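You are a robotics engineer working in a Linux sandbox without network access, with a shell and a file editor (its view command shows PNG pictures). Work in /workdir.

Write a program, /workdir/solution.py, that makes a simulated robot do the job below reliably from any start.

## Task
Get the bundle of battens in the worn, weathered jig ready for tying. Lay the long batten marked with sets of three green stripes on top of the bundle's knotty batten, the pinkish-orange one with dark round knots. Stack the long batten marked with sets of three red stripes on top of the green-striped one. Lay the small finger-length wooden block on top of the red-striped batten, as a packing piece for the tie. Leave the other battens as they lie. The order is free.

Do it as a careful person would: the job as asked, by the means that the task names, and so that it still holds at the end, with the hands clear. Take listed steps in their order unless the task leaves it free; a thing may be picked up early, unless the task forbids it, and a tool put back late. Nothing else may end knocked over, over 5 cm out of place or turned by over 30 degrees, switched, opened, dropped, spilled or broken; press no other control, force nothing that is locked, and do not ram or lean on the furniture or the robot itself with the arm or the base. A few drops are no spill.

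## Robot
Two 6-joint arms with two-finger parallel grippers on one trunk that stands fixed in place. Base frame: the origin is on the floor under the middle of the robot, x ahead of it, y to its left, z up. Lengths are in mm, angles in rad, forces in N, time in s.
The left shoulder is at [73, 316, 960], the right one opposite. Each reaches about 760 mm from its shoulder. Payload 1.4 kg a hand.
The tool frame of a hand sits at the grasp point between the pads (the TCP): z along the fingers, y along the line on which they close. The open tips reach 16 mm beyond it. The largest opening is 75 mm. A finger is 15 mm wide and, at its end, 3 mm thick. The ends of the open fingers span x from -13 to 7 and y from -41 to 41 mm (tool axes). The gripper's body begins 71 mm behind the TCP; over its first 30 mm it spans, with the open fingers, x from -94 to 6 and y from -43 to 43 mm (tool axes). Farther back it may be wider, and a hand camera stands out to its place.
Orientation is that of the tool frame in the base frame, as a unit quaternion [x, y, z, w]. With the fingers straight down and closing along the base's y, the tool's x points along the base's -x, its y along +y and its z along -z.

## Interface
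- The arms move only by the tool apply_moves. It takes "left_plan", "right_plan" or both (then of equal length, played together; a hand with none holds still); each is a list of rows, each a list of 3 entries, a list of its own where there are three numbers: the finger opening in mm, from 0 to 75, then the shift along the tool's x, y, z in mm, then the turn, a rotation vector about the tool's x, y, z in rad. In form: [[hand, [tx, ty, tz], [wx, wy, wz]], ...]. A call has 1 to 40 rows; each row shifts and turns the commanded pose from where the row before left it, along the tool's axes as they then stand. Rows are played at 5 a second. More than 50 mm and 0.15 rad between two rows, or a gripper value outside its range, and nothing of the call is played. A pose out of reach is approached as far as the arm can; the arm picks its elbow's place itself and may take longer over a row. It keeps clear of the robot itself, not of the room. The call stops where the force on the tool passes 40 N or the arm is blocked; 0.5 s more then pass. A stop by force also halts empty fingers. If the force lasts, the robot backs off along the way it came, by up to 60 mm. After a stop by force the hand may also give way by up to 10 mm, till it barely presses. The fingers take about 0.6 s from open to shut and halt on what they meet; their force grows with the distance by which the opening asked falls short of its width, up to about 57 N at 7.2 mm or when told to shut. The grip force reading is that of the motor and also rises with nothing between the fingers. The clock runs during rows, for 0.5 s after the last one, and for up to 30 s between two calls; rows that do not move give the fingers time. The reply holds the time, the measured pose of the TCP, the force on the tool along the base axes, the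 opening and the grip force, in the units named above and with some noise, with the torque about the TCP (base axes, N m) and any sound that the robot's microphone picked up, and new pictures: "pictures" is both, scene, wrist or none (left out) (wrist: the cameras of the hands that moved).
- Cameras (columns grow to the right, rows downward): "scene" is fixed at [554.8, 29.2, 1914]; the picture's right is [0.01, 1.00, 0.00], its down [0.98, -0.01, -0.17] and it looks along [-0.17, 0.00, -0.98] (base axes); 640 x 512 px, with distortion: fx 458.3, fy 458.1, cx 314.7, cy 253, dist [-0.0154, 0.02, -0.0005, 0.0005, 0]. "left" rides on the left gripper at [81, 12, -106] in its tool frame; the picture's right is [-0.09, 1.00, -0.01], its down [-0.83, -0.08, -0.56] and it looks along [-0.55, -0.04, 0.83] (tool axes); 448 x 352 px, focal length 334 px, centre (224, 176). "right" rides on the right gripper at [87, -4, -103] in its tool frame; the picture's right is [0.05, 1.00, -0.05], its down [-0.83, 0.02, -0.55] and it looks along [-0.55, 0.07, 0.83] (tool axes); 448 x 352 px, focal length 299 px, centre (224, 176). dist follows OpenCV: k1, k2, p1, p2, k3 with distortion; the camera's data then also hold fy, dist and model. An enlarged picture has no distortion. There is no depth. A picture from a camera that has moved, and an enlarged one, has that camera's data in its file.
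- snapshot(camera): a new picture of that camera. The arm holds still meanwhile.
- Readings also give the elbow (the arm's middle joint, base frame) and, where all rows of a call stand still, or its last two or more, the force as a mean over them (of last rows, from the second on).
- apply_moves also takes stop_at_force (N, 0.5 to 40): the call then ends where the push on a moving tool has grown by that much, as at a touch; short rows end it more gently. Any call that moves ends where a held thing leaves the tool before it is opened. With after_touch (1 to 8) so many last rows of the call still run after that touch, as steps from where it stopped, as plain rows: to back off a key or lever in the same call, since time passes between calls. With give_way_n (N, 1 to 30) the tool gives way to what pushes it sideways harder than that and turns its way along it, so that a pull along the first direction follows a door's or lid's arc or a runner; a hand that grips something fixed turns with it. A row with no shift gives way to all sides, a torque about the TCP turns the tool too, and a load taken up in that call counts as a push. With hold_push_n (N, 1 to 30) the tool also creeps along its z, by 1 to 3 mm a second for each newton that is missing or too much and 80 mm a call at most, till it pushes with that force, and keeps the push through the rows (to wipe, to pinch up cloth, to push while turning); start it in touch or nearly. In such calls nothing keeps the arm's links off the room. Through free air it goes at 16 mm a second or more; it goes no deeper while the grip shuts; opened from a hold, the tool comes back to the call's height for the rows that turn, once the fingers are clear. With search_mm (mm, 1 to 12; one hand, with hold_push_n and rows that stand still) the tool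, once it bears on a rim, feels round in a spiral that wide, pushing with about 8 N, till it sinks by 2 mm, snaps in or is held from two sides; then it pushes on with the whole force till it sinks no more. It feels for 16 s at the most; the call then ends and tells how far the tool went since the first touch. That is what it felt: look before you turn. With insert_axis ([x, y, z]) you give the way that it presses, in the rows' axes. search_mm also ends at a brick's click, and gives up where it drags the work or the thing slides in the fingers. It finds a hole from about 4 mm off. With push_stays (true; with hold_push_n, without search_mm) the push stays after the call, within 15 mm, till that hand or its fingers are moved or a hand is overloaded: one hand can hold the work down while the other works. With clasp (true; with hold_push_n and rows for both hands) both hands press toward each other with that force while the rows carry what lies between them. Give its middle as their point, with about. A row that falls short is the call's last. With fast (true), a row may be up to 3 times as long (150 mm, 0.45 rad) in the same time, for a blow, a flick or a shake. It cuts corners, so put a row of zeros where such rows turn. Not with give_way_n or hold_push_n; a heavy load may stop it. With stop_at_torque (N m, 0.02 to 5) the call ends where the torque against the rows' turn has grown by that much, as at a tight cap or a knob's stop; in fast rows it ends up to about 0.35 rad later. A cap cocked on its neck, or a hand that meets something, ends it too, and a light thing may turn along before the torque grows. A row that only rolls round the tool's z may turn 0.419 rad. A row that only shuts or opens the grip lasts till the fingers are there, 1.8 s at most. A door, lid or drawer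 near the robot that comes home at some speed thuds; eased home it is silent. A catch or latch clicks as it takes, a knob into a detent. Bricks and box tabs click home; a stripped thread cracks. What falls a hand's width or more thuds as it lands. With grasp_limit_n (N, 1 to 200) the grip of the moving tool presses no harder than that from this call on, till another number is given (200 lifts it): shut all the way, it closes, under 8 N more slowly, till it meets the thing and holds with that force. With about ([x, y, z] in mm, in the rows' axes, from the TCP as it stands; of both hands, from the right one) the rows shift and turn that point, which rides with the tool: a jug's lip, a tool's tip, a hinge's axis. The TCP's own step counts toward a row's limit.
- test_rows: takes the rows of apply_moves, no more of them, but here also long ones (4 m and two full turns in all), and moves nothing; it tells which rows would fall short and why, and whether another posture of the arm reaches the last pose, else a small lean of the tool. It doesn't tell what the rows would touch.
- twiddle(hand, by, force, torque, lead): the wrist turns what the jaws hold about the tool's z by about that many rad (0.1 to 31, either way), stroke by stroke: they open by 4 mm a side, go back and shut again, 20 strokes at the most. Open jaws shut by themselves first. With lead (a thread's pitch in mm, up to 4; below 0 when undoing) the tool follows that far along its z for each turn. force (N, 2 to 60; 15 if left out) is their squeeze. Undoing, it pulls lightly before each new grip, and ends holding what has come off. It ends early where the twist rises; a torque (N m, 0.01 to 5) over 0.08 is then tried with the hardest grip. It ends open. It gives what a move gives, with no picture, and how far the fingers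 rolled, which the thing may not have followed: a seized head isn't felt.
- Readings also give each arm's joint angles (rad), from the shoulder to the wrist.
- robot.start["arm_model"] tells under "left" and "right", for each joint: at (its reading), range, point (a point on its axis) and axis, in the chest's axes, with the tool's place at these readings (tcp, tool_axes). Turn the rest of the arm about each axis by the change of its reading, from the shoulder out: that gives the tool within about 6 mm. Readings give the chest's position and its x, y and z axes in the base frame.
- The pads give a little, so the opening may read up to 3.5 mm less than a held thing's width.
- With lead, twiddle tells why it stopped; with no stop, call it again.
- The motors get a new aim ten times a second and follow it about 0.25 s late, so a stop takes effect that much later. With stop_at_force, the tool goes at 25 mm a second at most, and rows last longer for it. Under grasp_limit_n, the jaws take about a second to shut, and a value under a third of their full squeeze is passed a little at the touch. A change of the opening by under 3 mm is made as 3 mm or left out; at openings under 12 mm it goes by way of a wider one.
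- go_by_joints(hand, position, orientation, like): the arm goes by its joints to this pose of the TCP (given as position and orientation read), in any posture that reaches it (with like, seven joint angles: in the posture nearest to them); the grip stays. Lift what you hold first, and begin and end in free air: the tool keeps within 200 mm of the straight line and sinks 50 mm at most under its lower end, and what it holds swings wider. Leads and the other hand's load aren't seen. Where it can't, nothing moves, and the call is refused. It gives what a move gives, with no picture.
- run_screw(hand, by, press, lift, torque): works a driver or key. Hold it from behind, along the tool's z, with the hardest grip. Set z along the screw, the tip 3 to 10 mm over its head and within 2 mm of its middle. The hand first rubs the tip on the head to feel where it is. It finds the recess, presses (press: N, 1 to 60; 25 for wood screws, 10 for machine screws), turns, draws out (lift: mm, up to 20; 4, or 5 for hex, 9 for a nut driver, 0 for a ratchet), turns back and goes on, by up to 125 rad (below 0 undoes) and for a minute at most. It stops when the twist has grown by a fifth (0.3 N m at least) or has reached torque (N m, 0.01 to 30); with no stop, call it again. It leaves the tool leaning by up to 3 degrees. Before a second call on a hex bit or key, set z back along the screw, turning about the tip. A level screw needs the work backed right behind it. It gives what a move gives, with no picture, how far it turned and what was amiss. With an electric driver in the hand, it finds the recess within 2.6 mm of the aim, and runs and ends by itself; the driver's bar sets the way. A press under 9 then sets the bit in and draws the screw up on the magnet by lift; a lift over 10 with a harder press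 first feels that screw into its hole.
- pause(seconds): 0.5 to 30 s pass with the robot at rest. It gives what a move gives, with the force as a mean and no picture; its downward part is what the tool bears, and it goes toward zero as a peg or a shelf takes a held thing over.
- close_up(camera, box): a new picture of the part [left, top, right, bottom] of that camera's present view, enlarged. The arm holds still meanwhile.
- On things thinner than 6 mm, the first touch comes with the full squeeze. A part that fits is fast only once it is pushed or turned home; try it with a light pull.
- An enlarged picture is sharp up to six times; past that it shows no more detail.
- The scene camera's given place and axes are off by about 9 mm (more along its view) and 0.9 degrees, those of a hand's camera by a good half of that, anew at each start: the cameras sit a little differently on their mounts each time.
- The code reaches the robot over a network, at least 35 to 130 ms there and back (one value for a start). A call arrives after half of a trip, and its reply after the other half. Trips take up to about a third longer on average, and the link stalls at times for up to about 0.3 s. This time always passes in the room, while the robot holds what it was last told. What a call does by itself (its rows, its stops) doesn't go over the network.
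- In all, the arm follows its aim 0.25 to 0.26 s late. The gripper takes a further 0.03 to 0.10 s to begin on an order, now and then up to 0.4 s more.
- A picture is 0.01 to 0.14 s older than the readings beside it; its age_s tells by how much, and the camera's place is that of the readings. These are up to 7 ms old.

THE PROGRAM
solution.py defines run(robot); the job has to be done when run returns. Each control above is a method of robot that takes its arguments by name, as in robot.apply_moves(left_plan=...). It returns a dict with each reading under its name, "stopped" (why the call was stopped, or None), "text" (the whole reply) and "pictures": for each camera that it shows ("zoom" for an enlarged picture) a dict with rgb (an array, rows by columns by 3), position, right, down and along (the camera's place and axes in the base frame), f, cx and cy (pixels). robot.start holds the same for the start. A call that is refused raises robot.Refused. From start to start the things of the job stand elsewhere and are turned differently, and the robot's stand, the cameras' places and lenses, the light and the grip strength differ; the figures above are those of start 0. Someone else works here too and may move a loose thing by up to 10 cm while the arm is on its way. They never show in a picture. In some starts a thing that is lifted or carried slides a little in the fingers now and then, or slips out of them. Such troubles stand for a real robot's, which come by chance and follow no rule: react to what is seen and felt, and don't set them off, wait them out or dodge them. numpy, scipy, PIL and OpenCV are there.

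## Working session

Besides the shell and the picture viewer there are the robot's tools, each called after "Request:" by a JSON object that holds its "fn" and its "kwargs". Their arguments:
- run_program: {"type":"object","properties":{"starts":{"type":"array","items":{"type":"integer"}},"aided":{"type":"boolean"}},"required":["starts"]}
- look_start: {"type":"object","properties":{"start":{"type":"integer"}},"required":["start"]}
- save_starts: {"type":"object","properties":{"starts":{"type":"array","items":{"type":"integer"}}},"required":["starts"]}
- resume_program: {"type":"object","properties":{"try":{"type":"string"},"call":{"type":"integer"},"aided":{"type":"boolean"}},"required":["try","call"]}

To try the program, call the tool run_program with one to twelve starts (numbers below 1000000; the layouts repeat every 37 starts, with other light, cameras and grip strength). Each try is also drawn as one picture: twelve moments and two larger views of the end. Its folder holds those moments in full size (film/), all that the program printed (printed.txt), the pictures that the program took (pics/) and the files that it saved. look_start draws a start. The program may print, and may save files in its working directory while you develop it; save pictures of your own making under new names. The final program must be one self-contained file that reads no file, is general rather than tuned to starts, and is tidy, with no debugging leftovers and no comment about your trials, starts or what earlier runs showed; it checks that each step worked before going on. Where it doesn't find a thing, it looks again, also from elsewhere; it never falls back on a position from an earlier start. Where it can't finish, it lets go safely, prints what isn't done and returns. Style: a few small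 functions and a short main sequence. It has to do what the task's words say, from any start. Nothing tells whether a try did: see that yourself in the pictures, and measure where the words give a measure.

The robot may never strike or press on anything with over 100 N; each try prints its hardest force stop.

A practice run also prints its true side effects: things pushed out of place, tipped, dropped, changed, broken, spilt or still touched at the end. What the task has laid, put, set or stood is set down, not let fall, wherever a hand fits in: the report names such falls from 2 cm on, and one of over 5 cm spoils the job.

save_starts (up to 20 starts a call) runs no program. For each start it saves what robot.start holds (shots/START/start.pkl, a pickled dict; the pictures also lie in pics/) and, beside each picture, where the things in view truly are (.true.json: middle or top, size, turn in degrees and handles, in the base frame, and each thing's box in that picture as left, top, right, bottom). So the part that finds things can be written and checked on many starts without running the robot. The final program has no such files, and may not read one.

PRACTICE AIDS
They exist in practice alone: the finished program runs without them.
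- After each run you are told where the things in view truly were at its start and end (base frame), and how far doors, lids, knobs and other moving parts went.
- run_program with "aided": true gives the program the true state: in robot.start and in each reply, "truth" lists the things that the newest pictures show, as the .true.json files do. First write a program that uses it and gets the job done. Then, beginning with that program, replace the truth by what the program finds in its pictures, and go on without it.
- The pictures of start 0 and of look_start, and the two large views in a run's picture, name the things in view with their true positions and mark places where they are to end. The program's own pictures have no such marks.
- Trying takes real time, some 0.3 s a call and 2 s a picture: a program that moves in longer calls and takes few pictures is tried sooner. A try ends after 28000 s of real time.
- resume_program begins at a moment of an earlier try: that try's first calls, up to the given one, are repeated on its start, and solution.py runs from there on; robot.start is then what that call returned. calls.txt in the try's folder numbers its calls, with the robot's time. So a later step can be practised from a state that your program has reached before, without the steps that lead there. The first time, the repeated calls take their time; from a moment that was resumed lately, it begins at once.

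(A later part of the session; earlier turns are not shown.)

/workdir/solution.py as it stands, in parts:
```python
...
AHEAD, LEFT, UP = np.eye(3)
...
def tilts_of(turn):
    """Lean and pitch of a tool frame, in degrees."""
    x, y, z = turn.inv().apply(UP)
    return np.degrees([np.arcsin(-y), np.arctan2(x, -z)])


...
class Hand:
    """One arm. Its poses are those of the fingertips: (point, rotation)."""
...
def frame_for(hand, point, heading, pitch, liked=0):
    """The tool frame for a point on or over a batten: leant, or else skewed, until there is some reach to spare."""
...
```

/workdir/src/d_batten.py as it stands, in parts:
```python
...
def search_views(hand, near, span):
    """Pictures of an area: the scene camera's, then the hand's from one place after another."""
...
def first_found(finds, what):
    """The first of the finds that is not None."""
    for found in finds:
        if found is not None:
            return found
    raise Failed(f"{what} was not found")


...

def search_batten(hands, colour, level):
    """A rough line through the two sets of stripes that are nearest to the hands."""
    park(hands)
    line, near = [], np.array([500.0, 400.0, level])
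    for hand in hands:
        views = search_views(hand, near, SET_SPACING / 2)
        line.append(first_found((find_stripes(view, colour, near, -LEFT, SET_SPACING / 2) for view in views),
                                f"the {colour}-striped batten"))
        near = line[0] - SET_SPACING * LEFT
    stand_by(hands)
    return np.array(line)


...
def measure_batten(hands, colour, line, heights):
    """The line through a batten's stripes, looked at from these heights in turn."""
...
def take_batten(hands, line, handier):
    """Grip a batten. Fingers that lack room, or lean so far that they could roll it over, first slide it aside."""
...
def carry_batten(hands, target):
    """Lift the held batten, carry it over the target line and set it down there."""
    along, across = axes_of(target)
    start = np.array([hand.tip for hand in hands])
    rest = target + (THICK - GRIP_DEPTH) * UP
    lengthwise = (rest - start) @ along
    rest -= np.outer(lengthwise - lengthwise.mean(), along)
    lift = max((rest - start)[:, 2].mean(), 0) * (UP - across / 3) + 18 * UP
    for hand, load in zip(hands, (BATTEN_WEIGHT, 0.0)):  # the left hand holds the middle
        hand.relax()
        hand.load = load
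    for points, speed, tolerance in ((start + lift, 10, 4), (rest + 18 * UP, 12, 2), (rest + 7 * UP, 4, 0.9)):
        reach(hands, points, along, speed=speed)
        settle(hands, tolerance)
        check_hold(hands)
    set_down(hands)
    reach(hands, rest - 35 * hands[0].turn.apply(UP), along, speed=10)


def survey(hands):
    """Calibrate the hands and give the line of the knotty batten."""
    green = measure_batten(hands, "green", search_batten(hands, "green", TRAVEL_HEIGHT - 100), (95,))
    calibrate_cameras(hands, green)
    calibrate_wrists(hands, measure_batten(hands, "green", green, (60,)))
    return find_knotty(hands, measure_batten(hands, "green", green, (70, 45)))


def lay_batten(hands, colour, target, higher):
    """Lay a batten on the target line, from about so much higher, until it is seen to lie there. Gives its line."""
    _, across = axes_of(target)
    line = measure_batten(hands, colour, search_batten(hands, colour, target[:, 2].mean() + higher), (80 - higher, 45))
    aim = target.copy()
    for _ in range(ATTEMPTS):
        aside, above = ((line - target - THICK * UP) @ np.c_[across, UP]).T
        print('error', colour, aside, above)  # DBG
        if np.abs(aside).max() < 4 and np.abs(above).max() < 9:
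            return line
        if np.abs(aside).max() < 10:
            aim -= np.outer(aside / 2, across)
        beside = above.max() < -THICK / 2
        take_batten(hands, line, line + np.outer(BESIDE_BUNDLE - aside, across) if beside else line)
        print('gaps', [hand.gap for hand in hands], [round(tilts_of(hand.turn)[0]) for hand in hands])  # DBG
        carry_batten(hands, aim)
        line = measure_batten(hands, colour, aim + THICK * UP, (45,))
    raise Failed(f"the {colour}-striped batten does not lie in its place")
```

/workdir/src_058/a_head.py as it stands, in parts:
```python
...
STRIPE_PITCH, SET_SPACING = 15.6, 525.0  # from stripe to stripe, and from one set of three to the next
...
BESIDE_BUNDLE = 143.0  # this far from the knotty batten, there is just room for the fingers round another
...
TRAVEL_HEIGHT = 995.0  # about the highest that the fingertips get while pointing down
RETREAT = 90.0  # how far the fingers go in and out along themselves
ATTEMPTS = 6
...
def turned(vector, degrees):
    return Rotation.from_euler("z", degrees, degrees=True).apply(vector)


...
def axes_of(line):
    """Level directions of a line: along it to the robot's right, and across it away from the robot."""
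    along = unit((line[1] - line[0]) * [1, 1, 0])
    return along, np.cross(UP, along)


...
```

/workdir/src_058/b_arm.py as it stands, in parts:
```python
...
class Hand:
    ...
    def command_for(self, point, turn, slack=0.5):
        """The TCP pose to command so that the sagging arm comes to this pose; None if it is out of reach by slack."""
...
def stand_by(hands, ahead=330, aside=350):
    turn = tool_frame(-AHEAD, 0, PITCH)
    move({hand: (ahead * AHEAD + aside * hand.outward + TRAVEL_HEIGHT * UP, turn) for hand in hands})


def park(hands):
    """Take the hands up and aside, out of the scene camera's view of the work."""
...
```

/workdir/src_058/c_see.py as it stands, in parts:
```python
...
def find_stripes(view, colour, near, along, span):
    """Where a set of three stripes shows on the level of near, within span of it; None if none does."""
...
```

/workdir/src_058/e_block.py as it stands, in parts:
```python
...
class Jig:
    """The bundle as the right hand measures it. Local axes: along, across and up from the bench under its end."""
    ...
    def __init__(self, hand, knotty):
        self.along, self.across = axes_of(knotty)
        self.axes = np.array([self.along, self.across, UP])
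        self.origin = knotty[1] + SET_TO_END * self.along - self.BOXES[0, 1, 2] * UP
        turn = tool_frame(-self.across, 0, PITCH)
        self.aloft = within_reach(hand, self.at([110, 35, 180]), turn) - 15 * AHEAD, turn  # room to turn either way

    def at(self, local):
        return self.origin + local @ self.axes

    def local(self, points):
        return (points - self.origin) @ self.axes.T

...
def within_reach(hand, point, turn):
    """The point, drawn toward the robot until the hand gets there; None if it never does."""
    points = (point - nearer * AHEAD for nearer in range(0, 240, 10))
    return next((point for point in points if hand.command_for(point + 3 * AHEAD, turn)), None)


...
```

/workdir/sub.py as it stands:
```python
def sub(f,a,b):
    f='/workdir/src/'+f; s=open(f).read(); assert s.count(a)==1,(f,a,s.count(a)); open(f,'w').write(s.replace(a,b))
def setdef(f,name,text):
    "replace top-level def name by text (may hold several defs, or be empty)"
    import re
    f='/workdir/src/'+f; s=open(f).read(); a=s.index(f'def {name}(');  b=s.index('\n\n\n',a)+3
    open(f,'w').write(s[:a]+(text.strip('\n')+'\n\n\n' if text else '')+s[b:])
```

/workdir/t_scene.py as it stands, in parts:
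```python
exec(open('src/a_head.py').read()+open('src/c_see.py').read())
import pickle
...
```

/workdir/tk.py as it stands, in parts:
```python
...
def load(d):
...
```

Request:
{"fn": "run_program", "kwargs": {"starts": [384,6,51,5,125,108,182,362]}}

```text
start 384: the program ran to its end; ended at 400 s after 257 calls; force stops 0; side effects: none; picture: runs/059_start384/film.png
truly, at the start (base frame, mm): green-marked batten middle [505.0, 460.0, 890.0], turned -89.0 degrees; knotty batten middle [436.0, 446.0, 868.0], turned -90.0 degrees; red-marked batten middle [585.0, 493.0, 846.0], turned -87.0 degrees; short batten end middle [486.0, -172.0, 786.0], turned 53.0 degrees; wooden batten middle [436.0, 450.0, 846.0], turned -90.0 degrees; wooden batten middle [469.0, 450.0, 868.0], turned -90.0 degrees; wooden batten middle [469.0, 447.0, 846.0], turned -90.0 degrees; wooden batten middle [502.0, 461.0, 868.0], turned -90.0 degrees; wooden batten middle [502.0, 443.0, 846.0], turned -90.0 degrees
truly, at the end (base frame, mm): green-marked batten middle [436.0, 462.0, 890.0], turned -90.0 degrees; knotty batten middle [436.0, 446.0, 868.0], turned -90.0 degrees; red-marked batten middle [436.0, 457.0, 912.0], turned -91.0 degrees; short batten end middle [435.0, 455.0, 934.0], turned -88.0 degrees; wooden batten middle [436.0, 450.0, 846.0], turned -90.0 degrees; wooden batten middle [469.0, 450.0, 868.0], turned -90.0 degrees; wooden batten middle [469.0, 447.0, 846.0], turned -90.0 degrees; wooden batten middle [502.0, 461.0, 868.0], turned -90.0 degrees; wooden batten middle [502.0, 443.0, 846.0], turned -90.0 degrees

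start 6: the program ran to its end; ended at 375 s after 239 calls; force stops 0; side effects: none; picture: runs/059_start6/film.png
truly, at the start (base frame, mm): green-marked batten middle [531.0, 343.0, 882.0], turned -96.0 degrees; knotty batten middle [462.0, 338.0, 860.0], turned -97.0 degrees; red-marked batten middle [590.0, 328.0, 838.0], turned -96.0 degrees; short batten end middle [417.0, -297.0, 778.0], turned 78.0 degrees; wooden batten middle [462.0, 342.0, 838.0], turned -97.0 degrees; wooden batten middle [495.0, 338.0, 860.0], turned -97.0 degrees; wooden batten middle [494.0, 334.0, 838.0], turned -97.0 degrees; wooden batten middle [529.0, 345.0, 860.0], turned -97.0 degrees; wooden batten middle [527.0, 327.0, 838.0], turned -97.0 degrees
truly, at the end (base frame, mm): green-marked batten middle [462.0, 352.0, 882.0], turned -97.0 degrees; knotty batten middle [462.0, 338.0, 860.0], turned -97.0 degrees; red-marked batten middle [461.0, 349.0, 904.0], turned -97.0 degrees; short batten end middle [461.0, 350.0, 926.0], turned -96.0 degrees; wooden batten middle [462.0, 342.0, 838.0], turned -97.0 degrees; wooden batten middle [495.0, 338.0, 860.0], turned -97.0 degrees; wooden batten middle [494.0, 334.0, 838.0], turned -97.0 degrees; wooden batten middle [529.0, 345.0, 860.0], turned -97.0 degrees; wooden batten middle [527.0, 327.0, 838.0], turned -97.0 degrees

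start 51: the program ran to its end; ended at 422 s after 260 calls; force stops 0; side effects: none; picture: runs/059_start51/film.png
truly, at the start (base frame, mm): green-marked batten middle [505.0, 460.0, 884.0], turned -89.0 degrees; knotty batten middle [436.0, 446.0, 862.0], turned -90.0 degrees; red-marked batten middle [585.0, 493.0, 840.0], turned -87.0 degrees; short batten end middle [486.0, -172.0, 780.0], turned 53.0 degrees; wooden batten middle [436.0, 450.0, 840.0], turned -90.0 degrees; wooden batten middle [469.0, 450.0, 862.0], turned -90.0 degrees; wooden batten middle [469.0, 447.0, 840.0], turned -90.0 degrees; wooden batten middle [502.0, 461.0, 862.0], turned -90.0 degrees; wooden batten middle [502.0, 443.0, 840.0], turned -90.0 degrees
truly, at the end (base frame, mm): green-marked batten middle [438.0, 464.0, 884.0], turned -90.0 degrees; knotty batten middle [436.0, 446.0, 862.0], turned -90.0 degrees; red-marked batten middle [439.0, 462.0, 906.0], turned -90.0 degrees; short batten end middle [440.0, 460.0, 928.0], turned -87.0 degrees; wooden batten middle [436.0, 450.0, 840.0], turned -90.0 degrees; wooden batten middle [469.0, 450.0, 862.0], turned -90.0 degrees; wooden batten middle [469.0, 447.0, 840.0], turned -90.0 degrees; wooden batten middle [502.0, 462.0, 862.0], turned -90.0 degrees; wooden batten middle [502.0, 444.0, 840.0], turned -90.0 degrees

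start 5: the program ran to its end; ended at 473 s after 303 calls; force stops 0; side effects: none; picture: runs/059_start5/film.png
truly, at the start (base frame, mm): green-marked batten middle [496.0, 392.0, 894.0], turned -90.0 degrees; knotty batten middle [428.0, 379.0, 872.0], turned -91.0 degrees; red-marked batten middle [556.0, 383.0, 850.0], turned -90.0 degrees; short batten end middle [495.0, -254.0, 790.0], turned 24.0 degrees; wooden batten middle [428.0, 383.0, 850.0], turned -91.0 degrees; wooden batten middle [461.0, 382.0, 872.0], turned -91.0 degrees; wooden batten middle [461.0, 379.0, 850.0], turned -91.0 degrees; wooden batten middle [493.0, 393.0, 872.0], turned -91.0 degrees; wooden batten middle [493.0, 375.0, 850.0], turned -91.0 degrees
truly, at the end (base frame, mm): green-marked batten middle [429.0, 392.0, 894.0], turned -91.0 degrees; knotty batten middle [428.0, 379.0, 872.0], turned -91.0 degrees; red-marked batten middle [427.0, 391.0, 916.0], turned -91.0 degrees; short batten end middle [429.0, 397.0, 938.0], turned -91.0 degrees; wooden batten middle [428.0, 383.0, 850.0], turned -91.0 degrees; wooden batten middle [461.0, 382.0, 872.0], turned -91.0 degrees; wooden batten middle [461.0, 379.0, 850.0], turned -91.0 degrees; wooden batten middle [493.0, 393.0, 872.0], turned -91.0 degrees; wooden batten middle [493.0, 375.0, 850.0], turned -91.0 degrees

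start 125: the program ran to its end; ended at 457 s after 287 calls; force stops 0; side effects: none; picture: runs/059_start125/film.png
truly, at the start (base frame, mm): green-marked batten middle [505.0, 460.0, 881.0], turned -89.0 degrees; knotty batten middle [436.0, 446.0, 859.0], turned -90.0 degrees; red-marked batten middle [585.0, 493.0, 837.0], turned -87.0 degrees; short batten end middle [486.0, -172.0, 777.0], turned 53.0 degrees; wooden batten middle [436.0, 450.0, 837.0], turned -90.0 degrees; wooden batten middle [469.0, 450.0, 859.0], turned -90.0 degrees; wooden batten middle [469.0, 447.0, 837.0], turned -90.0 degrees; wooden batten middle [502.0, 461.0, 859.0], turned -90.0 degrees; wooden batten middle [502.0, 443.0, 837.0], turned -90.0 degrees
truly, at the end (base frame, mm): green-marked batten middle [438.0, 462.0, 881.0], turned -90.0 degrees; knotty batten middle [436.0, 446.0, 859.0], turned -90.0 degrees; red-marked batten middle [435.0, 460.0, 903.0], turned -91.0 degrees; short batten end middle [437.0, 460.0, 925.0], turned -87.0 degrees; wooden batten middle [436.0, 450.0, 837.0], turned -90.0 degrees; wooden batten middle [469.0, 450.0, 859.0], turned -90.0 degrees; wooden batten middle [469.0, 447.0, 837.0], turned -90.0 degrees; wooden batten middle [502.0, 461.0, 859.0], turned -90.0 degrees; wooden batten middle [502.0, 443.0, 837.0], turned -90.0 degrees

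start 108: the program ran to its end; ended at 376 s after 243 calls; force stops 0; side effects: none; picture: runs/059_start108/film.png
truly, at the start (base frame, mm): green-marked batten middle [514.0, 419.0, 884.0], turned -88.0 degrees; knotty batten middle [446.0, 404.0, 862.0], turned -89.0 degrees; red-marked batten middle [607.0, 386.0, 840.0], turned -87.0 degrees; short batten end middle [445.0, -292.0, 780.0], turned -167.0 degrees; wooden batten middle [446.0, 408.0, 840.0], turned -89.0 degrees; wooden batten middle [479.0, 409.0, 862.0], turned -89.0 degrees; wooden batten middle [479.0, 405.0, 840.0], turned -89.0 degrees; wooden batten middle [511.0, 421.0, 862.0], turned -89.0 degrees; wooden batten middle [512.0, 402.0, 840.0], turned -89.0 degrees
truly, at the end (base frame, mm): green-marked batten middle [448.0, 421.0, 884.0], turned -89.0 degrees; knotty batten middle [446.0, 404.0, 862.0], turned -89.0 degrees; red-marked batten middle [446.0, 418.0, 906.0], turned -89.0 degrees; short batten end middle [447.0, 419.0, 928.0], turned 91.0 degrees; wooden batten middle [446.0, 408.0, 840.0], turned -89.0 degrees; wooden batten middle [479.0, 409.0, 862.0], turned -89.0 degrees; wooden batten middle [479.0, 405.0, 840.0], turned -89.0 degrees; wooden batten middle [511.0, 421.0, 862.0], turned -89.0 degrees; wooden batten middle [512.0, 402.0, 840.0], turned -89.0 degrees

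start 182: the program ran to its end; ended at 341 s after 222 calls; force stops 0; side effects: none; picture: runs/059_start182/film.png
truly, at the start (base frame, mm): green-marked batten middle [514.0, 419.0, 889.0], turned -88.0 degrees; knotty batten middle [446.0, 404.0, 867.0], turned -89.0 degrees; red-marked batten middle [607.0, 386.0, 845.0], turned -87.0 degrees; short batten end middle [445.0, -292.0, 785.0], turned -167.0 degrees; wooden batten middle [446.0, 408.0, 845.0], turned -89.0 degrees; wooden batten middle [479.0, 409.0, 867.0], turned -89.0 degrees; wooden batten middle [479.0, 405.0, 845.0], turned -89.0 degrees; wooden batten middle [511.0, 421.0, 867.0], turned -89.0 degrees; wooden batten middle [512.0, 402.0, 845.0], turned -89.0 degrees
truly, at the end (base frame, mm): green-marked batten middle [447.0, 421.0, 889.0], turned -89.0 degrees; knotty batten middle [446.0, 404.0, 867.0], turned -89.0 degrees; red-marked batten middle [449.0, 421.0, 911.0], turned -89.0 degrees; short batten end middle [451.0, 417.0, 933.0], turned 92.0 degrees; wooden batten middle [446.0, 408.0, 845.0], turned -89.0 degrees; wooden batten middle [479.0, 409.0, 867.0], turned -89.0 degrees; wooden batten middle [479.0, 405.0, 845.0], turned -89.0 degrees; wooden batten middle [511.0, 421.0, 867.0], turned -89.0 degrees; wooden batten middle [512.0, 402.0, 845.0], turned -89.0 degrees

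start 362: the program ran to its end; ended at 325 s after 221 calls; force stops 0; side effects: none; picture: runs/059_start362/film.png
truly, at the start (base frame, mm): green-marked batten middle [603.0, 353.0, 881.0], turned -92.0 degrees; knotty batten middle [534.0, 343.0, 859.0], turned -93.0 degrees; red-marked batten middle [663.0, 342.0, 837.0], turned -92.0 degrees; short batten end middle [604.0, -336.0, 777.0], turned -129.0 degrees; wooden batten middle [534.0, 347.0, 837.0], turned -93.0 degrees; wooden batten middle [567.0, 345.0, 859.0], turned -93.0 degrees; wooden batten middle [567.0, 342.0, 837.0], turned -93.0 degrees; wooden batten middle [600.0, 355.0, 859.0], turned -93.0 degrees; wooden batten middle [600.0, 336.0, 837.0], turned -93.0 degrees
truly, at the end (base frame, mm): green-marked batten middle [536.0, 357.0, 881.0], turned -93.0 degrees; knotty batten middle [534.0, 343.0, 859.0], turned -93.0 degrees; red-marked batten middle [536.0, 355.0, 903.0], turned -93.0 degrees; short batten end middle [508.0, -169.0, 925.0], turned -94.0 degrees
```

```bash
cd /workdir && cp -r src src_059 && python - <<'E'
import glob,json,re,numpy as np
n=0
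for f in sorted(glob.glob('shots/*/pics/000_scene.true.json'),key=lambda f:int(f.split('/')[1])):
    s=int(f.split('/')[1]); t=json.load(open(f)); n+=1
    t=t if isinstance(t,list) else t.get('things',t)
    d={x['name']:x for x in t}
    k=d.get('knotty batten')
    if k is None: print(s,'no knotty'); continue
    turn=[v for kk,v in k.items() if 'turn' in kk][0]
    if s%37==26 or abs(turn+90)>12:
        print(s,s%37,[(nm[:5],x.get('middle'),[v for kk,v in x.items() if 'turn' in kk][0]) for nm,x in d.items() if nm[:4] in('knot','gree','red-','shor')])
print(n)
E
ls runs | grep -E "start(26|63|100|137|174|211|248|285|322|359)$"
```

```text
011_start26
012_start26
013_start26
014_start26
016_start26
017_start26
026_start63
031_start63
045_start322
057_start359Traceback (most recent call last):
  File "<stdin>", line 9, in <module>
IndexError: list index out of range
```

```bash
cd /workdir && head -c 700 shots/26/pics/000_scene.true.json; ls shots | wc -l; ls shots | awk '$1%37==26'
```

```text
{"time_s": 0.0, "things": [{"name": "green-marked batten", "centre": [476.0, 432.0, 879.0], "size": [1300.0, 32.0, 22.0], "yaw": -83.0, "tilt": 0, "foot_top_z": [868.0, 890.0], "box": [-9, 73, 474, 332]}, {"name": "knotty batten", "centre": [410.0, 412.0, 857.0], "size": [1314.0, 32.0, 22.0], "yaw": -84.0, "tilt": 0, "foot_top_z": [846.0, 868.0], "box": [-8, 101, 464, 373]}, {"name": "red-marked batten", "centre": [537.0, 431.0, 835.0], "size": [1300.0, 32.0, 22.0], "yaw": -83.0, "tilt": 0, "foot_top_z": [824.0, 846.0], "box": [11, 71, 483, 316]}, {"name": "short batten end", "centre": [711.0, -272.0, 775.0], "size": [84.0, 32.0, 22.0], "yaw": 10.0, "tilt": 0, "foot_top_z": [764.0, 786.0], "156
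100
137
174
26
285
63
```

```bash
cd /workdir && python - <<'E'
import glob,json,re,numpy as np
n=0
for f in sorted(glob.glob('shots/*/pics/000_scene.true.json'),key=lambda f:int(f.split('/')[1])):
    s=int(f.split('/')[1]); t=json.load(open(f))['things']; n+=1
    d={x['name']:x for x in t}
    k=d.get('knotty batten')
    if k is None: print(s,'no knotty'); continue
    if s%37==26 or abs(k['yaw']+90)>10:
        print(s,s%37,[(nm[:5],x['centre'],x['yaw']) for nm,x in d.items() if nm[:4] in('knot','gree','red-','shor')])
print(n)
E
```

```text
26 26 [('green', [476.0, 432.0, 879.0], -83.0), ('knott', [410.0, 412.0, 857.0], -84.0), ('red-m', [537.0, 431.0, 835.0], -83.0), ('short', [711.0, -272.0, 775.0], 10.0)]
63 26 [('green', [711.0, 297.0, 882.0], -128.0), ('knott', [649.0, 330.0, 860.0], -129.0), ('red-m', [752.0, 254.0, 838.0], -128.0), ('short', [379.0, -367.0, 778.0], -35.0)]
100 26 [('green', [711.0, 298.0, 884.0], -128.0), ('knott', [649.0, 330.0, 862.0], -129.0), ('red-m', [752.0, 254.0, 840.0], -128.0), ('short', [379.0, -367.0, 780.0], -35.0)]
137 26 [('green', [711.0, 298.0, 881.0], -128.0), ('knott', [649.0, 330.0, 859.0], -129.0), ('red-m', [752.0, 254.0, 837.0], -128.0), ('short', [379.0, -367.0, 777.0], -35.0)]
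174 26 [('green', [476.0, 432.0, 875.0], -83.0), ('knott', [410.0, 412.0, 853.0], -84.0), ('red-m', [537.0, 431.0, 831.0], -83.0), ('short', [711.0, -272.0, 771.0], 10.0)]
285 26 [('green', [427.0, 427.0, 888.0], -83.0), ('knott', [360.0, 406.0, 866.0], -84.0), ('red-m', [487.0, 425.0, 844.0], -83.0), ('short', [662.0, -278.0, 784.0], 10.0)]
156
```

```bash
cd /workdir && cat > t26.py <<'E'
import pickle, numpy as np, types
import solution as S
from solution import *
st=pickle.load(open('shots/63/start.pkl','rb'))
robot=types.SimpleNamespace(start=st)
L,R=Hand(robot,'left'),Hand(robot,'right')
along=np.array([np.cos(np.radians(-128)),np.sin(np.radians(-128)),0])
def tr(h,p,pitch=-15):
    try:
        t=frame_for(h,p,along,pitch); x=t.apply(AHEAD); y=t.apply(LEFT)
        return tilts_of(t).round().tolist(), round(np.degrees(np.arcsin(y@along)))
    except Failed: return None
for name,m in (('green',[711,297,882]),('red',[752,254,838]),('top',[655,340,930])):
    m=np.array(m,float)
    for d in (-10,50,100,150,200,250):
        print(name,d,[tr(L,m+d*along,p) for p in (-15,-30,-45)])
    print(name,'right',tr(R,m+515*along))
g=np.array([711,297,893.])-10*along
for pitch in(15,-15,-30):
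  for h in (100,45):
    print(pitch,h,tr(L,g+h*(UP+np.tan(np.radians(30-pitch))*along),pitch))
E
python t26.py
```

```text
green -10 [([42.0, -15.0], 0), ([30.0, -30.0], 0), ([20.0, -45.0], 0)]
green 50 [([30.0, -15.0], 0), ([20.0, -30.0], 0), ([12.0, -45.0], 0)]
green 100 [([24.0, -15.0], 0), ([14.0, -30.0], 0), ([8.0, -45.0], 0)]
green 150 [([18.0, -15.0], 0), ([10.0, -30.0], 0), ([4.0, -45.0], 0)]
green 200 [([12.0, -15.0], 0), ([8.0, -30.0], 0), ([2.0, -45.0], 0)]
green 250 [([10.0, -15.0], 0), ([6.0, -30.0], 0), ([2.0, -45.0], 0)]
green right ([-0.0, -15.0], 0)
red -10 [([54.0, -15.0], 0), ([42.0, -30.0], 0), ([32.0, -45.0], 0)]
red 50 [([40.0, -15.0], 0), ([30.0, -30.0], 0), ([24.0, -45.0], 0)]
red 100 [([32.0, -15.0], 0), ([24.0, -30.0], 0), ([18.0, -45.0], 0)]
red 150 [([26.0, -15.0], 0), ([20.0, -30.0], 0), ([16.0, -45.0], 0)]
red 200 [([22.0, -15.0], 0), ([16.0, -30.0], 0), ([14.0, -45.0], 0)]
red 250 [([18.0, -15.0], 0), ([16.0, -30.0], 0), ([14.0, -45.0], 0)]
red right ([-0.0, -15.0], 0)
top -10 [([34.0, -15.0], 0), ([20.0, -30.0], 0), ([6.0, -45.0], 0)]
top 50 [([22.0, -15.0], 0), ([10.0, -30.0], 0), ([-0.0, -45.0], 0)]
top 100 [([14.0, -15.0], 0), ([4.0, -30.0], 0), ([-0.0, -45.0], 0)]
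top 150 [([8.0, -15.0], 0), ([-0.0, -30.0], 0), ([-0.0, -45.0], 0)]
top 200 [([4.0, -15.0], 0), ([-0.0, -30.0], 0), ([-0.0, -45.0], 0)]
top 250 [([2.0, -15.0], 0), ([-0.0, -30.0], 0), ([-0.0, -45.0], 0)]
top right ([-0.0, -15.0], 0)
15 100 ([54.0, 15.0], 14)
15 45 ([58.0, 15.0], 9)
-15 100 ([36.0, -15.0], 0)
-15 45 ([38.0, -15.0], 0)
-30 100 ([22.0, -30.0], 0)
-30 45 ([24.0, -30.0], 0)
```

View /workdir/shots/63/pics/000_scene.png

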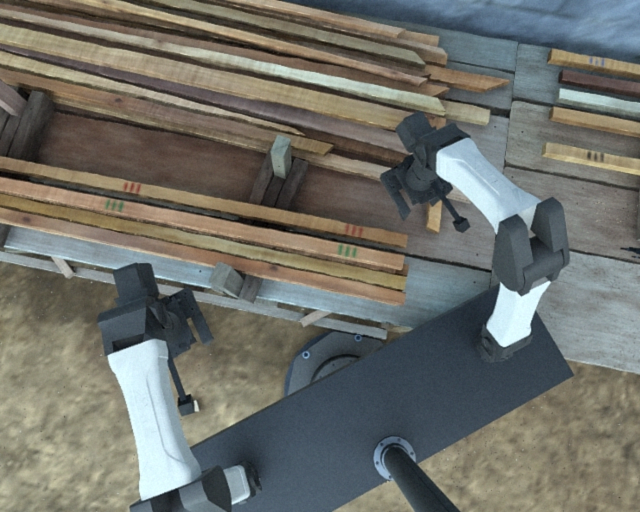

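```bash
cd /workdir && cat > ed.py <<'E'
from sub import *
setdef('d_batten.py','search_batten','''
def search_batten(hands, colour, near, directions):
    """A rough line through two sets of stripes: one near this point, and the next in one of these directions."""
    park(hands)
    line = []
    for hand in hands:
        finds = ((find_stripes(view, colour, near, along, SET_SPACING / 2), along)
                 for view in search_views(hand, near, SET_SPACING / 2) for along in directions)
        spot, along = first_found((find for find in finds if find[0] is not None), f"the {colour}-striped batten")
        line.append(spot)
        near, directions = spot + SET_SPACING * along, [along]
    stand_by(hands)
    return np.array(line)
''')
sub('d_batten.py','''    green = measure_batten(hands, "green", search_batten(hands, "green", TRAVEL_HEIGHT - 100), (95,))
''','''    green = search_batten(hands, "green", LEFT_WORKPLACE, [turned(-LEFT, angle) for angle in (0, -30, 30)])
    green = measure_batten(hands, "green", green, (95,))
''')
sub('a_head.py','''RETREAT =''','''LEFT_WORKPLACE = np.array([500.0, 400.0, TRAVEL_HEIGHT - 100])  # before the left arm, where the search begins
RETREAT =''')
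sub('d_batten.py','''    _, across = axes_of(target)
    line = measure_batten(hands, colour, search_batten(hands, colour, target[:, 2].mean() + higher), (80 - higher, 45))
''','''    along, across = axes_of(target)
    line = search_batten(hands, colour, target[0] + BESIDE_BUNDLE / 2 * across + higher * UP, [along])
    line = measure_batten(hands, colour, line, (80 - higher, 45))
    inset = np.clip(-along @ AHEAD - 0.3, 0, 0.2)  # the middle of a batten that slants away is too far out to hold
    holds = np.array([[1 - inset, inset], [0, 1]])
''')
sub('d_batten.py','''        take_batten(hands, line, line + np.outer(BESIDE_BUNDLE - aside, across) if beside else line)
''','''        take_batten(hands, holds @ line, holds @ (line + beside * np.outer(BESIDE_BUNDLE - aside, across)))
''')
sub('d_batten.py','carry_batten(hands, aim)','carry_batten(hands, holds @ aim)')
sub('e_block.py','''        self.aloft = within_reach(hand, self.at([110, 35, 180]), turn) - 15 * AHEAD, turn  # room to turn either way
''','''        spots = (within_reach(hand, self.at([110, aside, 180]), turn) for aside in (35, 170))
        self.aloft = first_found(spots, "room over the bench") - 15 * AHEAD, turn  # with room to turn either way
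''')
E
python ed.py && ./build.sh && awk 'length>120 && !/DBG/' src/[a-y]*.py
cat >> t26.py <<'E'
k=np.array([[649,330,871.]])+np.outer([-10,515],along)
j=Jig(R,k); print(j.aloft[0], j.local(j.aloft[0]), R.command_for(*j.aloft) is not None)
E
python t26.py | tail -1
```

```text
1046 solution.py
[ 293.9 -381.4  947. ] [119.2 158.2 180. ] True
```

Request:
{"fn": "run_program", "kwargs": {"starts": [63,100,137]}}

```text
start 63: the program ran to its end; ended at 473 s after 336 calls; force stops 0; side effects: none; picture: runs/060_start63/film.png
truly, at the start (base frame, mm): green-marked batten middle [711.0, 297.0, 882.0], turned -128.0 degrees; knotty batten middle [649.0, 330.0, 860.0], turned -129.0 degrees; red-marked batten middle [752.0, 254.0, 838.0], turned -128.0 degrees; short batten end middle [379.0, -367.0, 778.0], turned -35.0 degrees; wooden batten middle [651.0, 333.0, 838.0], turned -129.0 degrees; wooden batten middle [677.0, 312.0, 860.0], turned -129.0 degrees; wooden batten middle [698.0, 286.0, 838.0], turned -129.0 degrees; wooden batten middle [709.0, 300.0, 860.0], turned -129.0 degrees
truly, at the end (base frame, mm): green-marked batten middle [654.0, 342.0, 882.0], turned -129.0 degrees; knotty batten middle [647.0, 332.0, 860.0], turned -129.0 degrees; red-marked batten middle [783.0, 232.0, 838.0], turned -130.0 degrees; short batten end middle [379.0, -367.0, 778.0], turned -35.0 degrees

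start 100: the program ran to its end; ended at 461 s after 307 calls; force stops 1, the hardest at 40 N; side effects: none; picture: runs/060_start100/film.png
truly, at the start (base frame, mm): green-marked batten middle [711.0, 298.0, 884.0], turned -128.0 degrees; knotty batten middle [649.0, 330.0, 862.0], turned -129.0 degrees; red-marked batten middle [752.0, 254.0, 840.0], turned -128.0 degrees; short batten end middle [379.0, -367.0, 780.0], turned -35.0 degrees; wooden batten middle [651.0, 333.0, 840.0], turned -129.0 degrees; wooden batten middle [677.0, 312.0, 862.0], turned -129.0 degrees; wooden batten middle [698.0, 286.0, 840.0], turned -129.0 degrees; wooden batten middle [709.0, 301.0, 862.0], turned -129.0 degrees
truly, at the end (base frame, mm): green-marked batten middle [657.0, 343.0, 884.0], turned -129.0 degrees; knotty batten middle [644.0, 333.0, 862.0], turned -129.0 degrees; red-marked batten middle [795.0, 220.0, 840.0], turned -133.0 degrees; short batten end middle [379.0, -367.0, 780.0], turned -35.0 degrees

start 137: the program ran to its end; ended at 399 s after 294 calls; force stops 0; side effects: none; picture: runs/060_start137/film.png
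truly, at the start (base frame, mm): green-marked batten middle [711.0, 298.0, 881.0], turned -128.0 degrees; knotty batten middle [649.0, 330.0, 859.0], turned -129.0 degrees; red-marked batten middle [752.0, 254.0, 837.0], turned -128.0 degrees; short batten end middle [379.0, -367.0, 777.0], turned -35.0 degrees; wooden batten middle [651.0, 333.0, 837.0], turned -129.0 degrees; wooden batten middle [677.0, 312.0, 859.0], turned -129.0 degrees; wooden batten middle [698.0, 286.0, 837.0], turned -129.0 degrees; wooden batten middle [709.0, 301.0, 859.0], turned -129.0 degrees
truly, at the end (base frame, mm): green-marked batten middle [647.0, 329.0, 886.0], turned -128.0 degrees; knotty batten middle [645.0, 334.0, 859.0], turned -129.0 degrees; red-marked batten middle [750.0, 256.0, 837.0], turned -128.0 degrees; short batten end middle [379.0, -367.0, 777.0], turned -35.0 degrees
```

```bash
cd /workdir && for s in 63 100 137; do echo == $s; grep -v -E '^  mv|^view' runs/060_start$s/log.txt | cut -c1-150 | head -60; done
```

```text
== 63
cal left [ 0.4  5.2 -1.5] [ 0.   0.3 -0.  -0.3]
cal right [-3.  -0.4  4.5] [ 0.1 -0.3 -0.1  0.3]
twist [ 2.7  0.4 -2.3  2.9 -3.8  0.7] 5.7 1.4
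knots [[ -0.6 -67.8]
 [ -0.6 -72.3]]
knotty [652.2 354.2 872.  312.1 -54.1 873.1]
knotty [654.  352.8 872.  312.3 -54.2 873.1]
error green [66.7 75. ] [ 0.1 -0.1]
lags 20 [2.4 1. ]
gaps [32.1, 31.9] [24, 20]
left hand out of reach, approached as far as the arm can: row 1 (row 1: the arm can't take that pose from this posture; short by 0.0 mm and 0.052 rad)
error green [-0.7 -2.1] [-0.8  0.7]
error red [128.9 136.7] [-64.5 -67.3]
lay_batten: a hand is held up
error red [129.  136.6] [-64.7 -67.4]
lags 28 [ 2.9 10.1]
lay_batten: a hand is held up
error red [145.1 158. ] [-62.6 -67.6]
lags 32 [ 9.4 11.9]
lay_batten: a hand is held up
error red [152.4 161.8] [-64.2 -67.7]
lags 34 [13.4 11.4]
lay_batten: a hand is held up
error red [160.8 160.7] [-64.4 -67.5]
lags 36 [14.8 12.4]
lay_batten: a hand is held up
error red [164.  160.8] [-64.4 -67.6]
lags 38 [14.  11.7]
lay_batten: a hand is held up
Not done: red-striped batten on the green one; block on the red one
== 100
cal left [-7.  -0.5 -2.2] [ 0.  -0.4 -0.   0.4]
cal right [-9.4  7.2  0.3] [-0.1  0.9  0.1 -0.9]
twist [ 2.  -0.2 -2.3  2.8 -4.3  1. ] 6.1 1.3
knots [[ -0.6 -68.3]
 [  0.  -73.5]]
knotty [658.2 351.6 871.9 311.6 -51.4 873.5]
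knotty [658.5 351.4 871.9 311.5 -51.3 873.5]
error green [69.9 73.8] [1.3 0.6]
lags 22 [3.1 1.4]
gaps [31.8, 31.9] [23, 19]
error green [-1.6 -4.1] [0.2 0.3]
gaps [31.9, 31.9] [7, 7]
error green [-0.8 -2.1] [0.1 0.4]
error red [128.2 135.5] [-65.6 -66.9]
lay_batten: a hand is held up
error red [128.1 135.7] [-65.4 -66.8]
lay_batten: a hand is held up
error red [128.8 135.6] [-65.7 -66.6]
lags 28 [2.7 5.6]
stopped in row 5 (left hand): the force on the tool passed its limit at 40 N (the readings are from after the stop); the commanded pose is now the mea
lay_batten: a move was stopped: stopped in row 5 (left hand): the force on the tool passed its limit at 40 N (the readings are from after the stop); t
error red [182.5 139.9] [-63.4 -67.3]
lags 44 [10.1  5.6]
lay_batten: a hand is held up
error red [184.3 142.2] [-64.3 -67.8]
lags 44 [14.   5.7]
lay_batten: a hand is held up
error red [182.6 140. ] [-63.9 -67.7]
lags 42 [17.3  6.5]
lay_batten: a hand is held up
Not done: red-striped batten on the green one; block on the red one
== 137
cal left [-1.8  0.8  5.5] [-0.  -0.7  0.   0.7]
cal right [-0.1 -3.8  0.6] [ 0.1 -1.  -0.1  1. ]
twist [ 3.4  0.1 -2.1  2.1 -3.7 -0.3] 3.0 1.1
knots [[ -0.6 -64.3]
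 [  0.  -73.5]]
knotty [652.3 351.7 864.  316.6 -55.2 871.6]
knotty [654.6 349.8 864.  316.4 -55.  871.6]
error green [66.2 73.2] [1.5 0.4]
lags 20 [3.5 1.2]
gaps [31.7, 32.0] [22, 21]
lay_batten: a hand is held up
lay_batten: the left hand does not see the green stripes
lay_batten: the left hand does not see the green stripes
lay_batten: the left hand does not see the green stripes
lay_batten: the left hand does not see the green stripes
error green [109.6  40.7] [-13.8   3.1]
lags 28 [11.7  8. ]
gaps [36.6, 38.3] [32, 19]
lay_batten: the left hand does not see the green stripes
Not done: green-striped batten on the knotty one; red-striped batten on the green one; block on the red one
```

View /workdir/runs/060_start63/film.png

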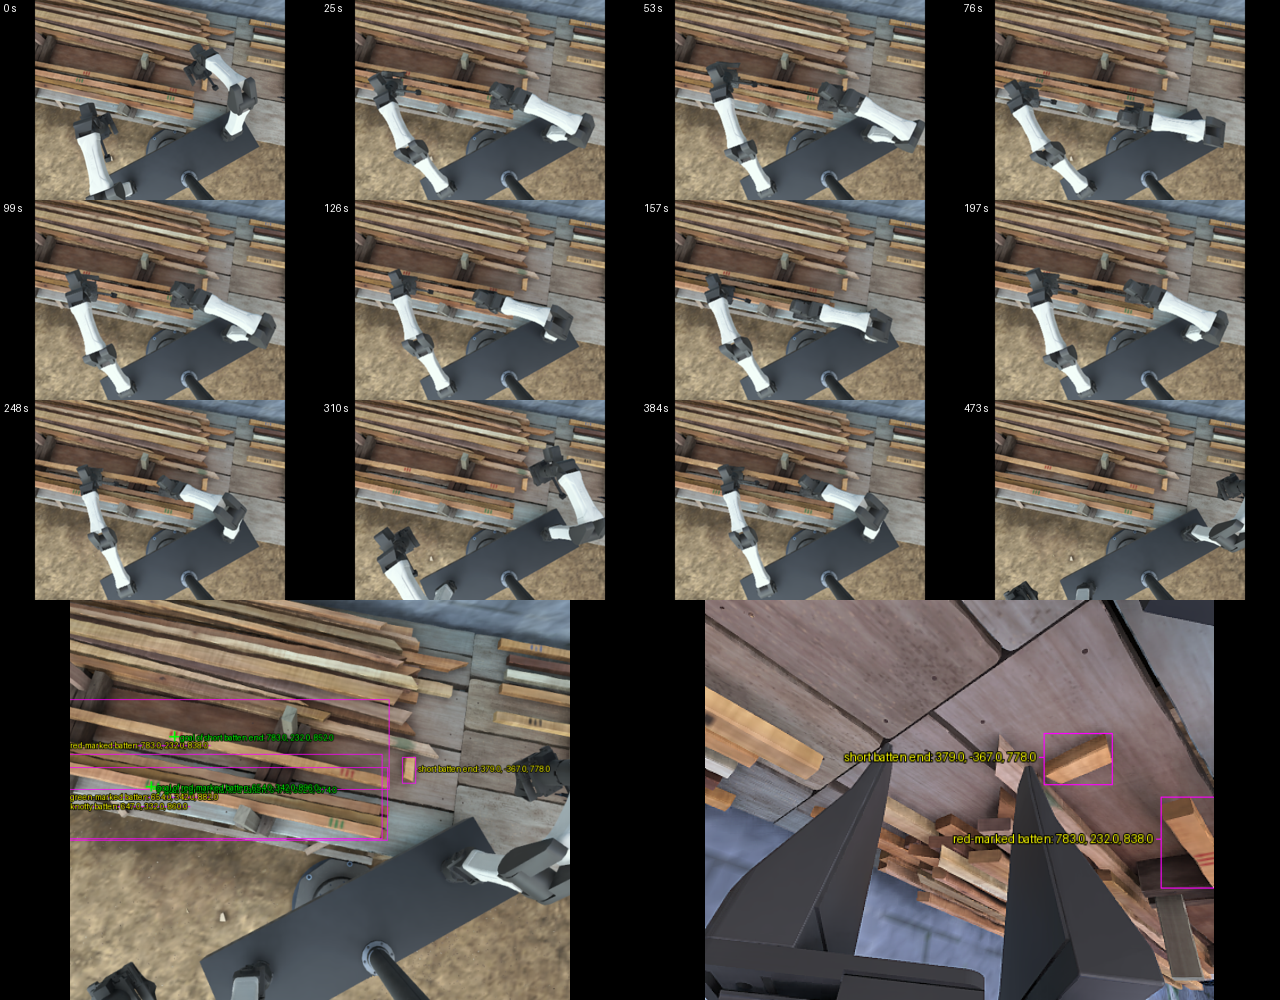

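```bash
cd /workdir && cat mv.sh; ./mv.sh 060 63 'error red' 1 0 14; echo; ./mv.sh 060 63 'error red' 3 0 24; echo;  ./mv.sh 060 137 'gaps' 1 0 14
```

```text
#!/bin/bash
# mv.sh RUN START pattern k before after
f=runs/${1}_start$2/log.txt; n=$(grep -n "$3" $f | sed -n ${4}p | cut -d: -f1)
sed -n "$((n-$5)),$((n+$6))p" $f | grep -vE "^view|park<|stand_by|hover<" | sed 's/<lay_batten//; s/  mv //; s/ r\[[^]]*\]//g; s/<persist//; s/\.\([] ]\)/\1/g' | tr -s ' ' | cut -c1-220
error red [128.9 136.7] [-64.5 -67.3]
straddle<take_batten | l [666 186 864] e[14.5 4.2 9 ] t[0 0 0] ln-28 g50.5 | r [ 401 -145 864] e[-0 -3.8 -0.6] t[0 0 0] ln-18 g50.8
shift<home_in<settle | l [666 186 864] e[11 2.1 9.5] t[-10 -3 -6] ln-28 g50.5 | r [ 401 -145 864] e[ 0.2 -1.7 -0.2] t[0 3 0] ln-18 g50.7
shift<home_in<settle | l [666 186 864] e[10.5 -0.2 7.7] t[-10 -4 -13] ln-28 g50.5 | r [ 401 -145 864] e[ 0.2 -1.5 -0 ] t[-0 4 1] ln-18 g50.8
shift<home_in<settle | l [666 186 864] e[10.7 -0.9 7.6] t[-10 -4 -15] ln-28 g50.5 | r [ 401 -145 864] e[ 0.5 -1.2 -0.3] t[-0 5 1] ln-18 g50.7
shift<home_in<settle | l [666 186 864] e[10.7 -0.9 7.5] t[-10 -4 -15] ln-28 g50.5 | r [ 401 -145 864] e[ 0.4 -0.9 -0.4] t[-1 6 1] ln-18 g50.7
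shift<home_in<settle | l [666 186 864] e[10.6 -0.8 7.4] t[-10 -3 -15] ln-28 g50.5 | r [ 401 -145 864] e[ 0.4 -0.7 -0.5] t[-1 6 1] ln-18 g50.7
shift<home_in<settle | l [666 186 864] e[10.6 -0.8 7.4] t[-10 -3 -15] ln-28 g50.5 | r [ 401 -145 864] e[ 0.3 -0.6 -0.4] t[-1 7 1] ln-18 g50.7
shift<home_in<settle | l [666 186 864] e[10.7 -0.7 7.6] t[-10 -2 -15] ln-28 g50.5 | r [ 401 -145 864] e[ 0.3 -0.5 -0.5] t[-1 7 2] ln-18 g50.7
lay_batten: a hand is held up

error red [145.1 158 ] [-62.6 -67.6]
straddle<take_batten | l [678 177 866] e[ 5.5 3 -2.9] t[0 0 0] ln-32 g50.7 | r [ 419 -158 864] e[-0.7 -2.6 -2.8] t[0 0 0] ln-18 g50.8
shift<home_in<settle | l [678 177 866] e[-0.6 0.9 -2.3] t[-4 -2 2] ln-32 g50.8 | r [ 419 -158 864] e[-0.1 -0.9 -2.2] t[0 2 2] ln-18 g50.8
shift<home_in<settle | l [678 177 866] e[-1.2 0.2 -2.6] t[-3 -3 4] ln-32 g50.7 | r [ 419 -158 864] e[ 0.3 1 -1.1] t[1 2 3] ln-18 g50.8
shift<home_in<settle | l [678 177 866] e[-0.4 0 1.8] t[-3 -3 5] ln-32 g50.8 | r [ 419 -158 864] e[ 0.1 0.5 -1 ] t[0 2 4] ln-18 g50.8
straddle<take_batten | l [701 172 832] e[ 1.4 -0.4 17.7] t[-3 -3 5] ln-32 g50.7 | r [ 431 -157 836] e[0.7 3.5 4.6] t[0 2 4] ln-18 g50.8
shift<home_in<take_batten | l [701 172 832] e[ 4.4 -1.1 16.6] t[-4 -3 -7] ln-32 g50.5 | r [ 431 -157 836] e[2.3 0.3 2.4] t[-0 -1 1] ln-18 g50.8
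shift<home_in<take_batten | l [701 172 832] e[ 4.9 -1.9 15.4] t[ -7 -2 -15] ln-32 g50.5 | r [ 431 -157 836] e[1.2 0.3 0.5] t[-2 -1 -1] ln-18 g50.8
shift<home_in<take_batten | l [701 172 832] e[ 5.2 -1.5 15.9] t[-10 -0 -15] ln-32 g50.5 | r [ 431 -157 836] e[1.2 0.3 0.6] t[-3 -1 -1] ln-18 g50.8
shift<home_in<take_batten | l [701 172 832] e[ 5.1 -1.3 15.7] t[-10 1 -15] ln-32 g50.5 | r [ 431 -157 836] e[0.8 0.9 0.5] t[-3 -1 -1] ln-18 g50.8
shift<home_in<take_batten | l [701 172 832] e[ 5.2 -0.5 16 ] t[-10 2 -15] ln-32 g50.5 | r [ 431 -157 836] e[0.6 0.5 0.1] t[-4 -2 -2] ln-18 g50.8
straddle<take_batten | l [696 175 823] e[ 9.4 -2.6 23.9] t[-10 2 -15] ln-30 g50.5 | r [ 420 -147 826] e[11.9 -5.4 6.8] t[-4 -2 -2] ln-18 g51.0
lags 32 [ 9.4 11.9]
straddle<take_batten | l [711 174 831] e[-3.8 -2.6 15.6] t[-10 2 -15] ln-34 g50.5 | r [ 435 -147 836] e[-1.4 -4.7 -1.8] t[-4 -2 -2] ln-18 g51.0
shift<home_in<settle | l [711 174 831] e[-1 -0.9 16.2] t[ -7 3 -15] ln-34 g50.5 | r [ 435 -147 836] e[ 0.3 -0.8 -0.1] t[-3 1 -0] ln-18 g51.0
shift<home_in<settle | l [711 174 831] e[ 0.6 0.4 17.7] t[ -7 4 -15] ln-34 g50.5 | r [ 435 -147 836] e[ 1.2 1.3 -0.1] t[-3 2 -0] ln-18 g50.8
shift<home_in<settle | l [711 174 831] e[-0.1 -1.8 16.2] t[ -7 4 -15] ln-34 g50.5 | r [ 435 -147 836] e[ 1.4 1.6 -0.5] t[-4 1 -0] ln-18 g51.0
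shift<home_in<settle | l [711 174 831] e[-0.3 -2.7 15.5] t[ -7 5 -15] ln-34 g50.5 | r [ 435 -147 836] e[ 1.6 0.8 -0.4] t[-5 -0 0] ln-18 g50.8
shift<home_in<settle | l [711 174 831] e[-0.2 -2.3 15.9] t[ -7 7 -15] ln-34 g50.5 | r [ 435 -147 836] e[ 1.5 0.8 -0.4] t[-6 -1 0] ln-18 g50.8
shift<home_in<settle | l [711 174 831] e[-0.3 -2.5 15.5] t[ -7 8 -15] ln-34 g50.5 | r [ 435 -147 836] e[ 1.3 1.2 -0.3] t[-7 -1 1] ln-18 g51.0
shift<home_in<settle | l [711 174 831] e[-0 -2 15.7] t[ -6 10 -15] ln-34 g50.5 | r [ 435 -147 836] e[ 1.5 0.6 -0.5] t[-8 -2 1] ln-18 g50.8
lay_batten: a hand is held up

gaps [31.7, 32.0] [22, 21]
reach<carry_batten | l [654 223 904] e[-1.5 2.3 -7.5] t[0 0 0] ln-26 g31.7 | r [ 391 -105 900] e[-2.1 3.4 -7.7] t[0 0 0] ln-26 g31.7
shift<home_in<settle | l [654 223 904] e[-1.1 -1 -6.1] t[ 1 -2 5] ln-26 g31.7 | r [ 391 -105 900] e[-1 0.8 -4.6] t[ 1 -2 5] ln-26 g31.7
reach<carry_batten | l [586 268 891] e[ 16.1 -16.5 6.3] t[ 1 -2 5] ln-8 g31.7 | r [317 -54 897] e[ 3.2 -8.2 -1.3] t[ 1 -2 5] ln-8 g31.7
shift<home_in<settle | l [586 268 891] e[ 12.1 -12.6 8.8] t[-10 10 1] ln-8 g31.7 | r [317 -54 897] e[-2.1 -4.2 3.1] t[-1 3 6] ln-8 g32.0
shift<home_in<settle | l [586 268 891] e[ 12.3 -12 6.2] t[-10 10 -5] ln-8 g31.7 | r [317 -54 897] e[-2.1 -3.6 -0.5] t[1 6 4] ln-8 g32.0
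shift<home_in<settle | l [586 268 891] e[ 12.6 -11.5 6 ] t[-10 10 -10] ln-8 g32.0 | r [317 -54 897] e[-2.3 -2.7 -0.4] t[2 9 4] ln-8 g32.0
shift<home_in<settle | l [586 268 891] e[ 13.3 -10.7 5.1] t[-10 10 -14] ln-8 g32.0 | r [317 -54 897] e[-1.5 -1.7 -1.4] t[ 4 10 5] ln-8 g32.0
shift<home_in<settle | l [586 268 891] e[ 13.3 -10.8 5.1] t[-10 10 -15] ln-8 g32.0 | r [317 -54 897] e[-1.5 -1.8 -1.3] t[ 5 10 6] ln-8 g32.0
shift<home_in<settle | l [586 268 891] e[ 13.3 -10.8 5.1] t[-10 10 -15] ln-8 g32.0 | r [317 -54 897] e[-1.4 -1.8 -1.3] t[ 6 10 7] ln-8 g32.0
shift<home_in<settle | l [586 268 891] e[ 13.5 -10.7 5.3] t[-10 10 -15] ln-8 g32.0 | r [317 -54 897] e[-1.2 -1.9 -0.8] t[ 7 10 8] ln-8 g32.0
lay_batten: a hand is held up
shift<let_go<park | l [586 268 866] e[ 27.2 -15.9 20.8] t[-10 10 -15] ln-8 g32.3 | r [317 -54 872] e[ 7.5 -2.7 9.3] t[ 7 10 8] ln-8 g32.0
shift<let_go<park | l [586 268 841] e[ 52.1 -33 44.5] t[-10 10 -15] ln-8 g32.3 | r [317 -54 847] e[ 29.2 -14.7 31.1] t[ 7 10 8] ln-8 g31.7
```

```bash
cd /workdir && ls runs/060_start137/film runs/060_start63/film && grep -c . runs/060_start137/calls.txt && python - <<'E'
from PIL import Image
import glob
fs=sorted(glob.glob('runs/060_start63/film/*'))
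ims=[Image.open(f).convert('RGB') for f in (fs[5],fs[7],fs[8],fs[10])]
print(ims[0].size)
w,h=ims[0].size
o=Image.new('RGB',(1400,1200))
for i,im in enumerate(ims):o.paste(im.crop((0,int(h*.2),int(w*.55),int(h*.8))).resize((700,600),Image.LANCZOS),(700*(i%2),600*(i//2)))
o.save('pics/o.png')
E
```

```text
runs/060_start137/film:
00_0s.png
01_28s.png
02_46s.png
03_70s.png
04_92s.png
05_119s.png
06_145s.png
07_183s.png
08_228s.png
09_284s.png
10_334s.png
11_399s.png

runs/060_start63/film:
00_0s.png
01_25s.png
02_53s.png
03_76s.png
04_99s.png
05_126s.png
06_157s.png
07_197s.png
08_248s.png
09_310s.png
10_384s.png
11_473s.png
294
(640, 400)
```

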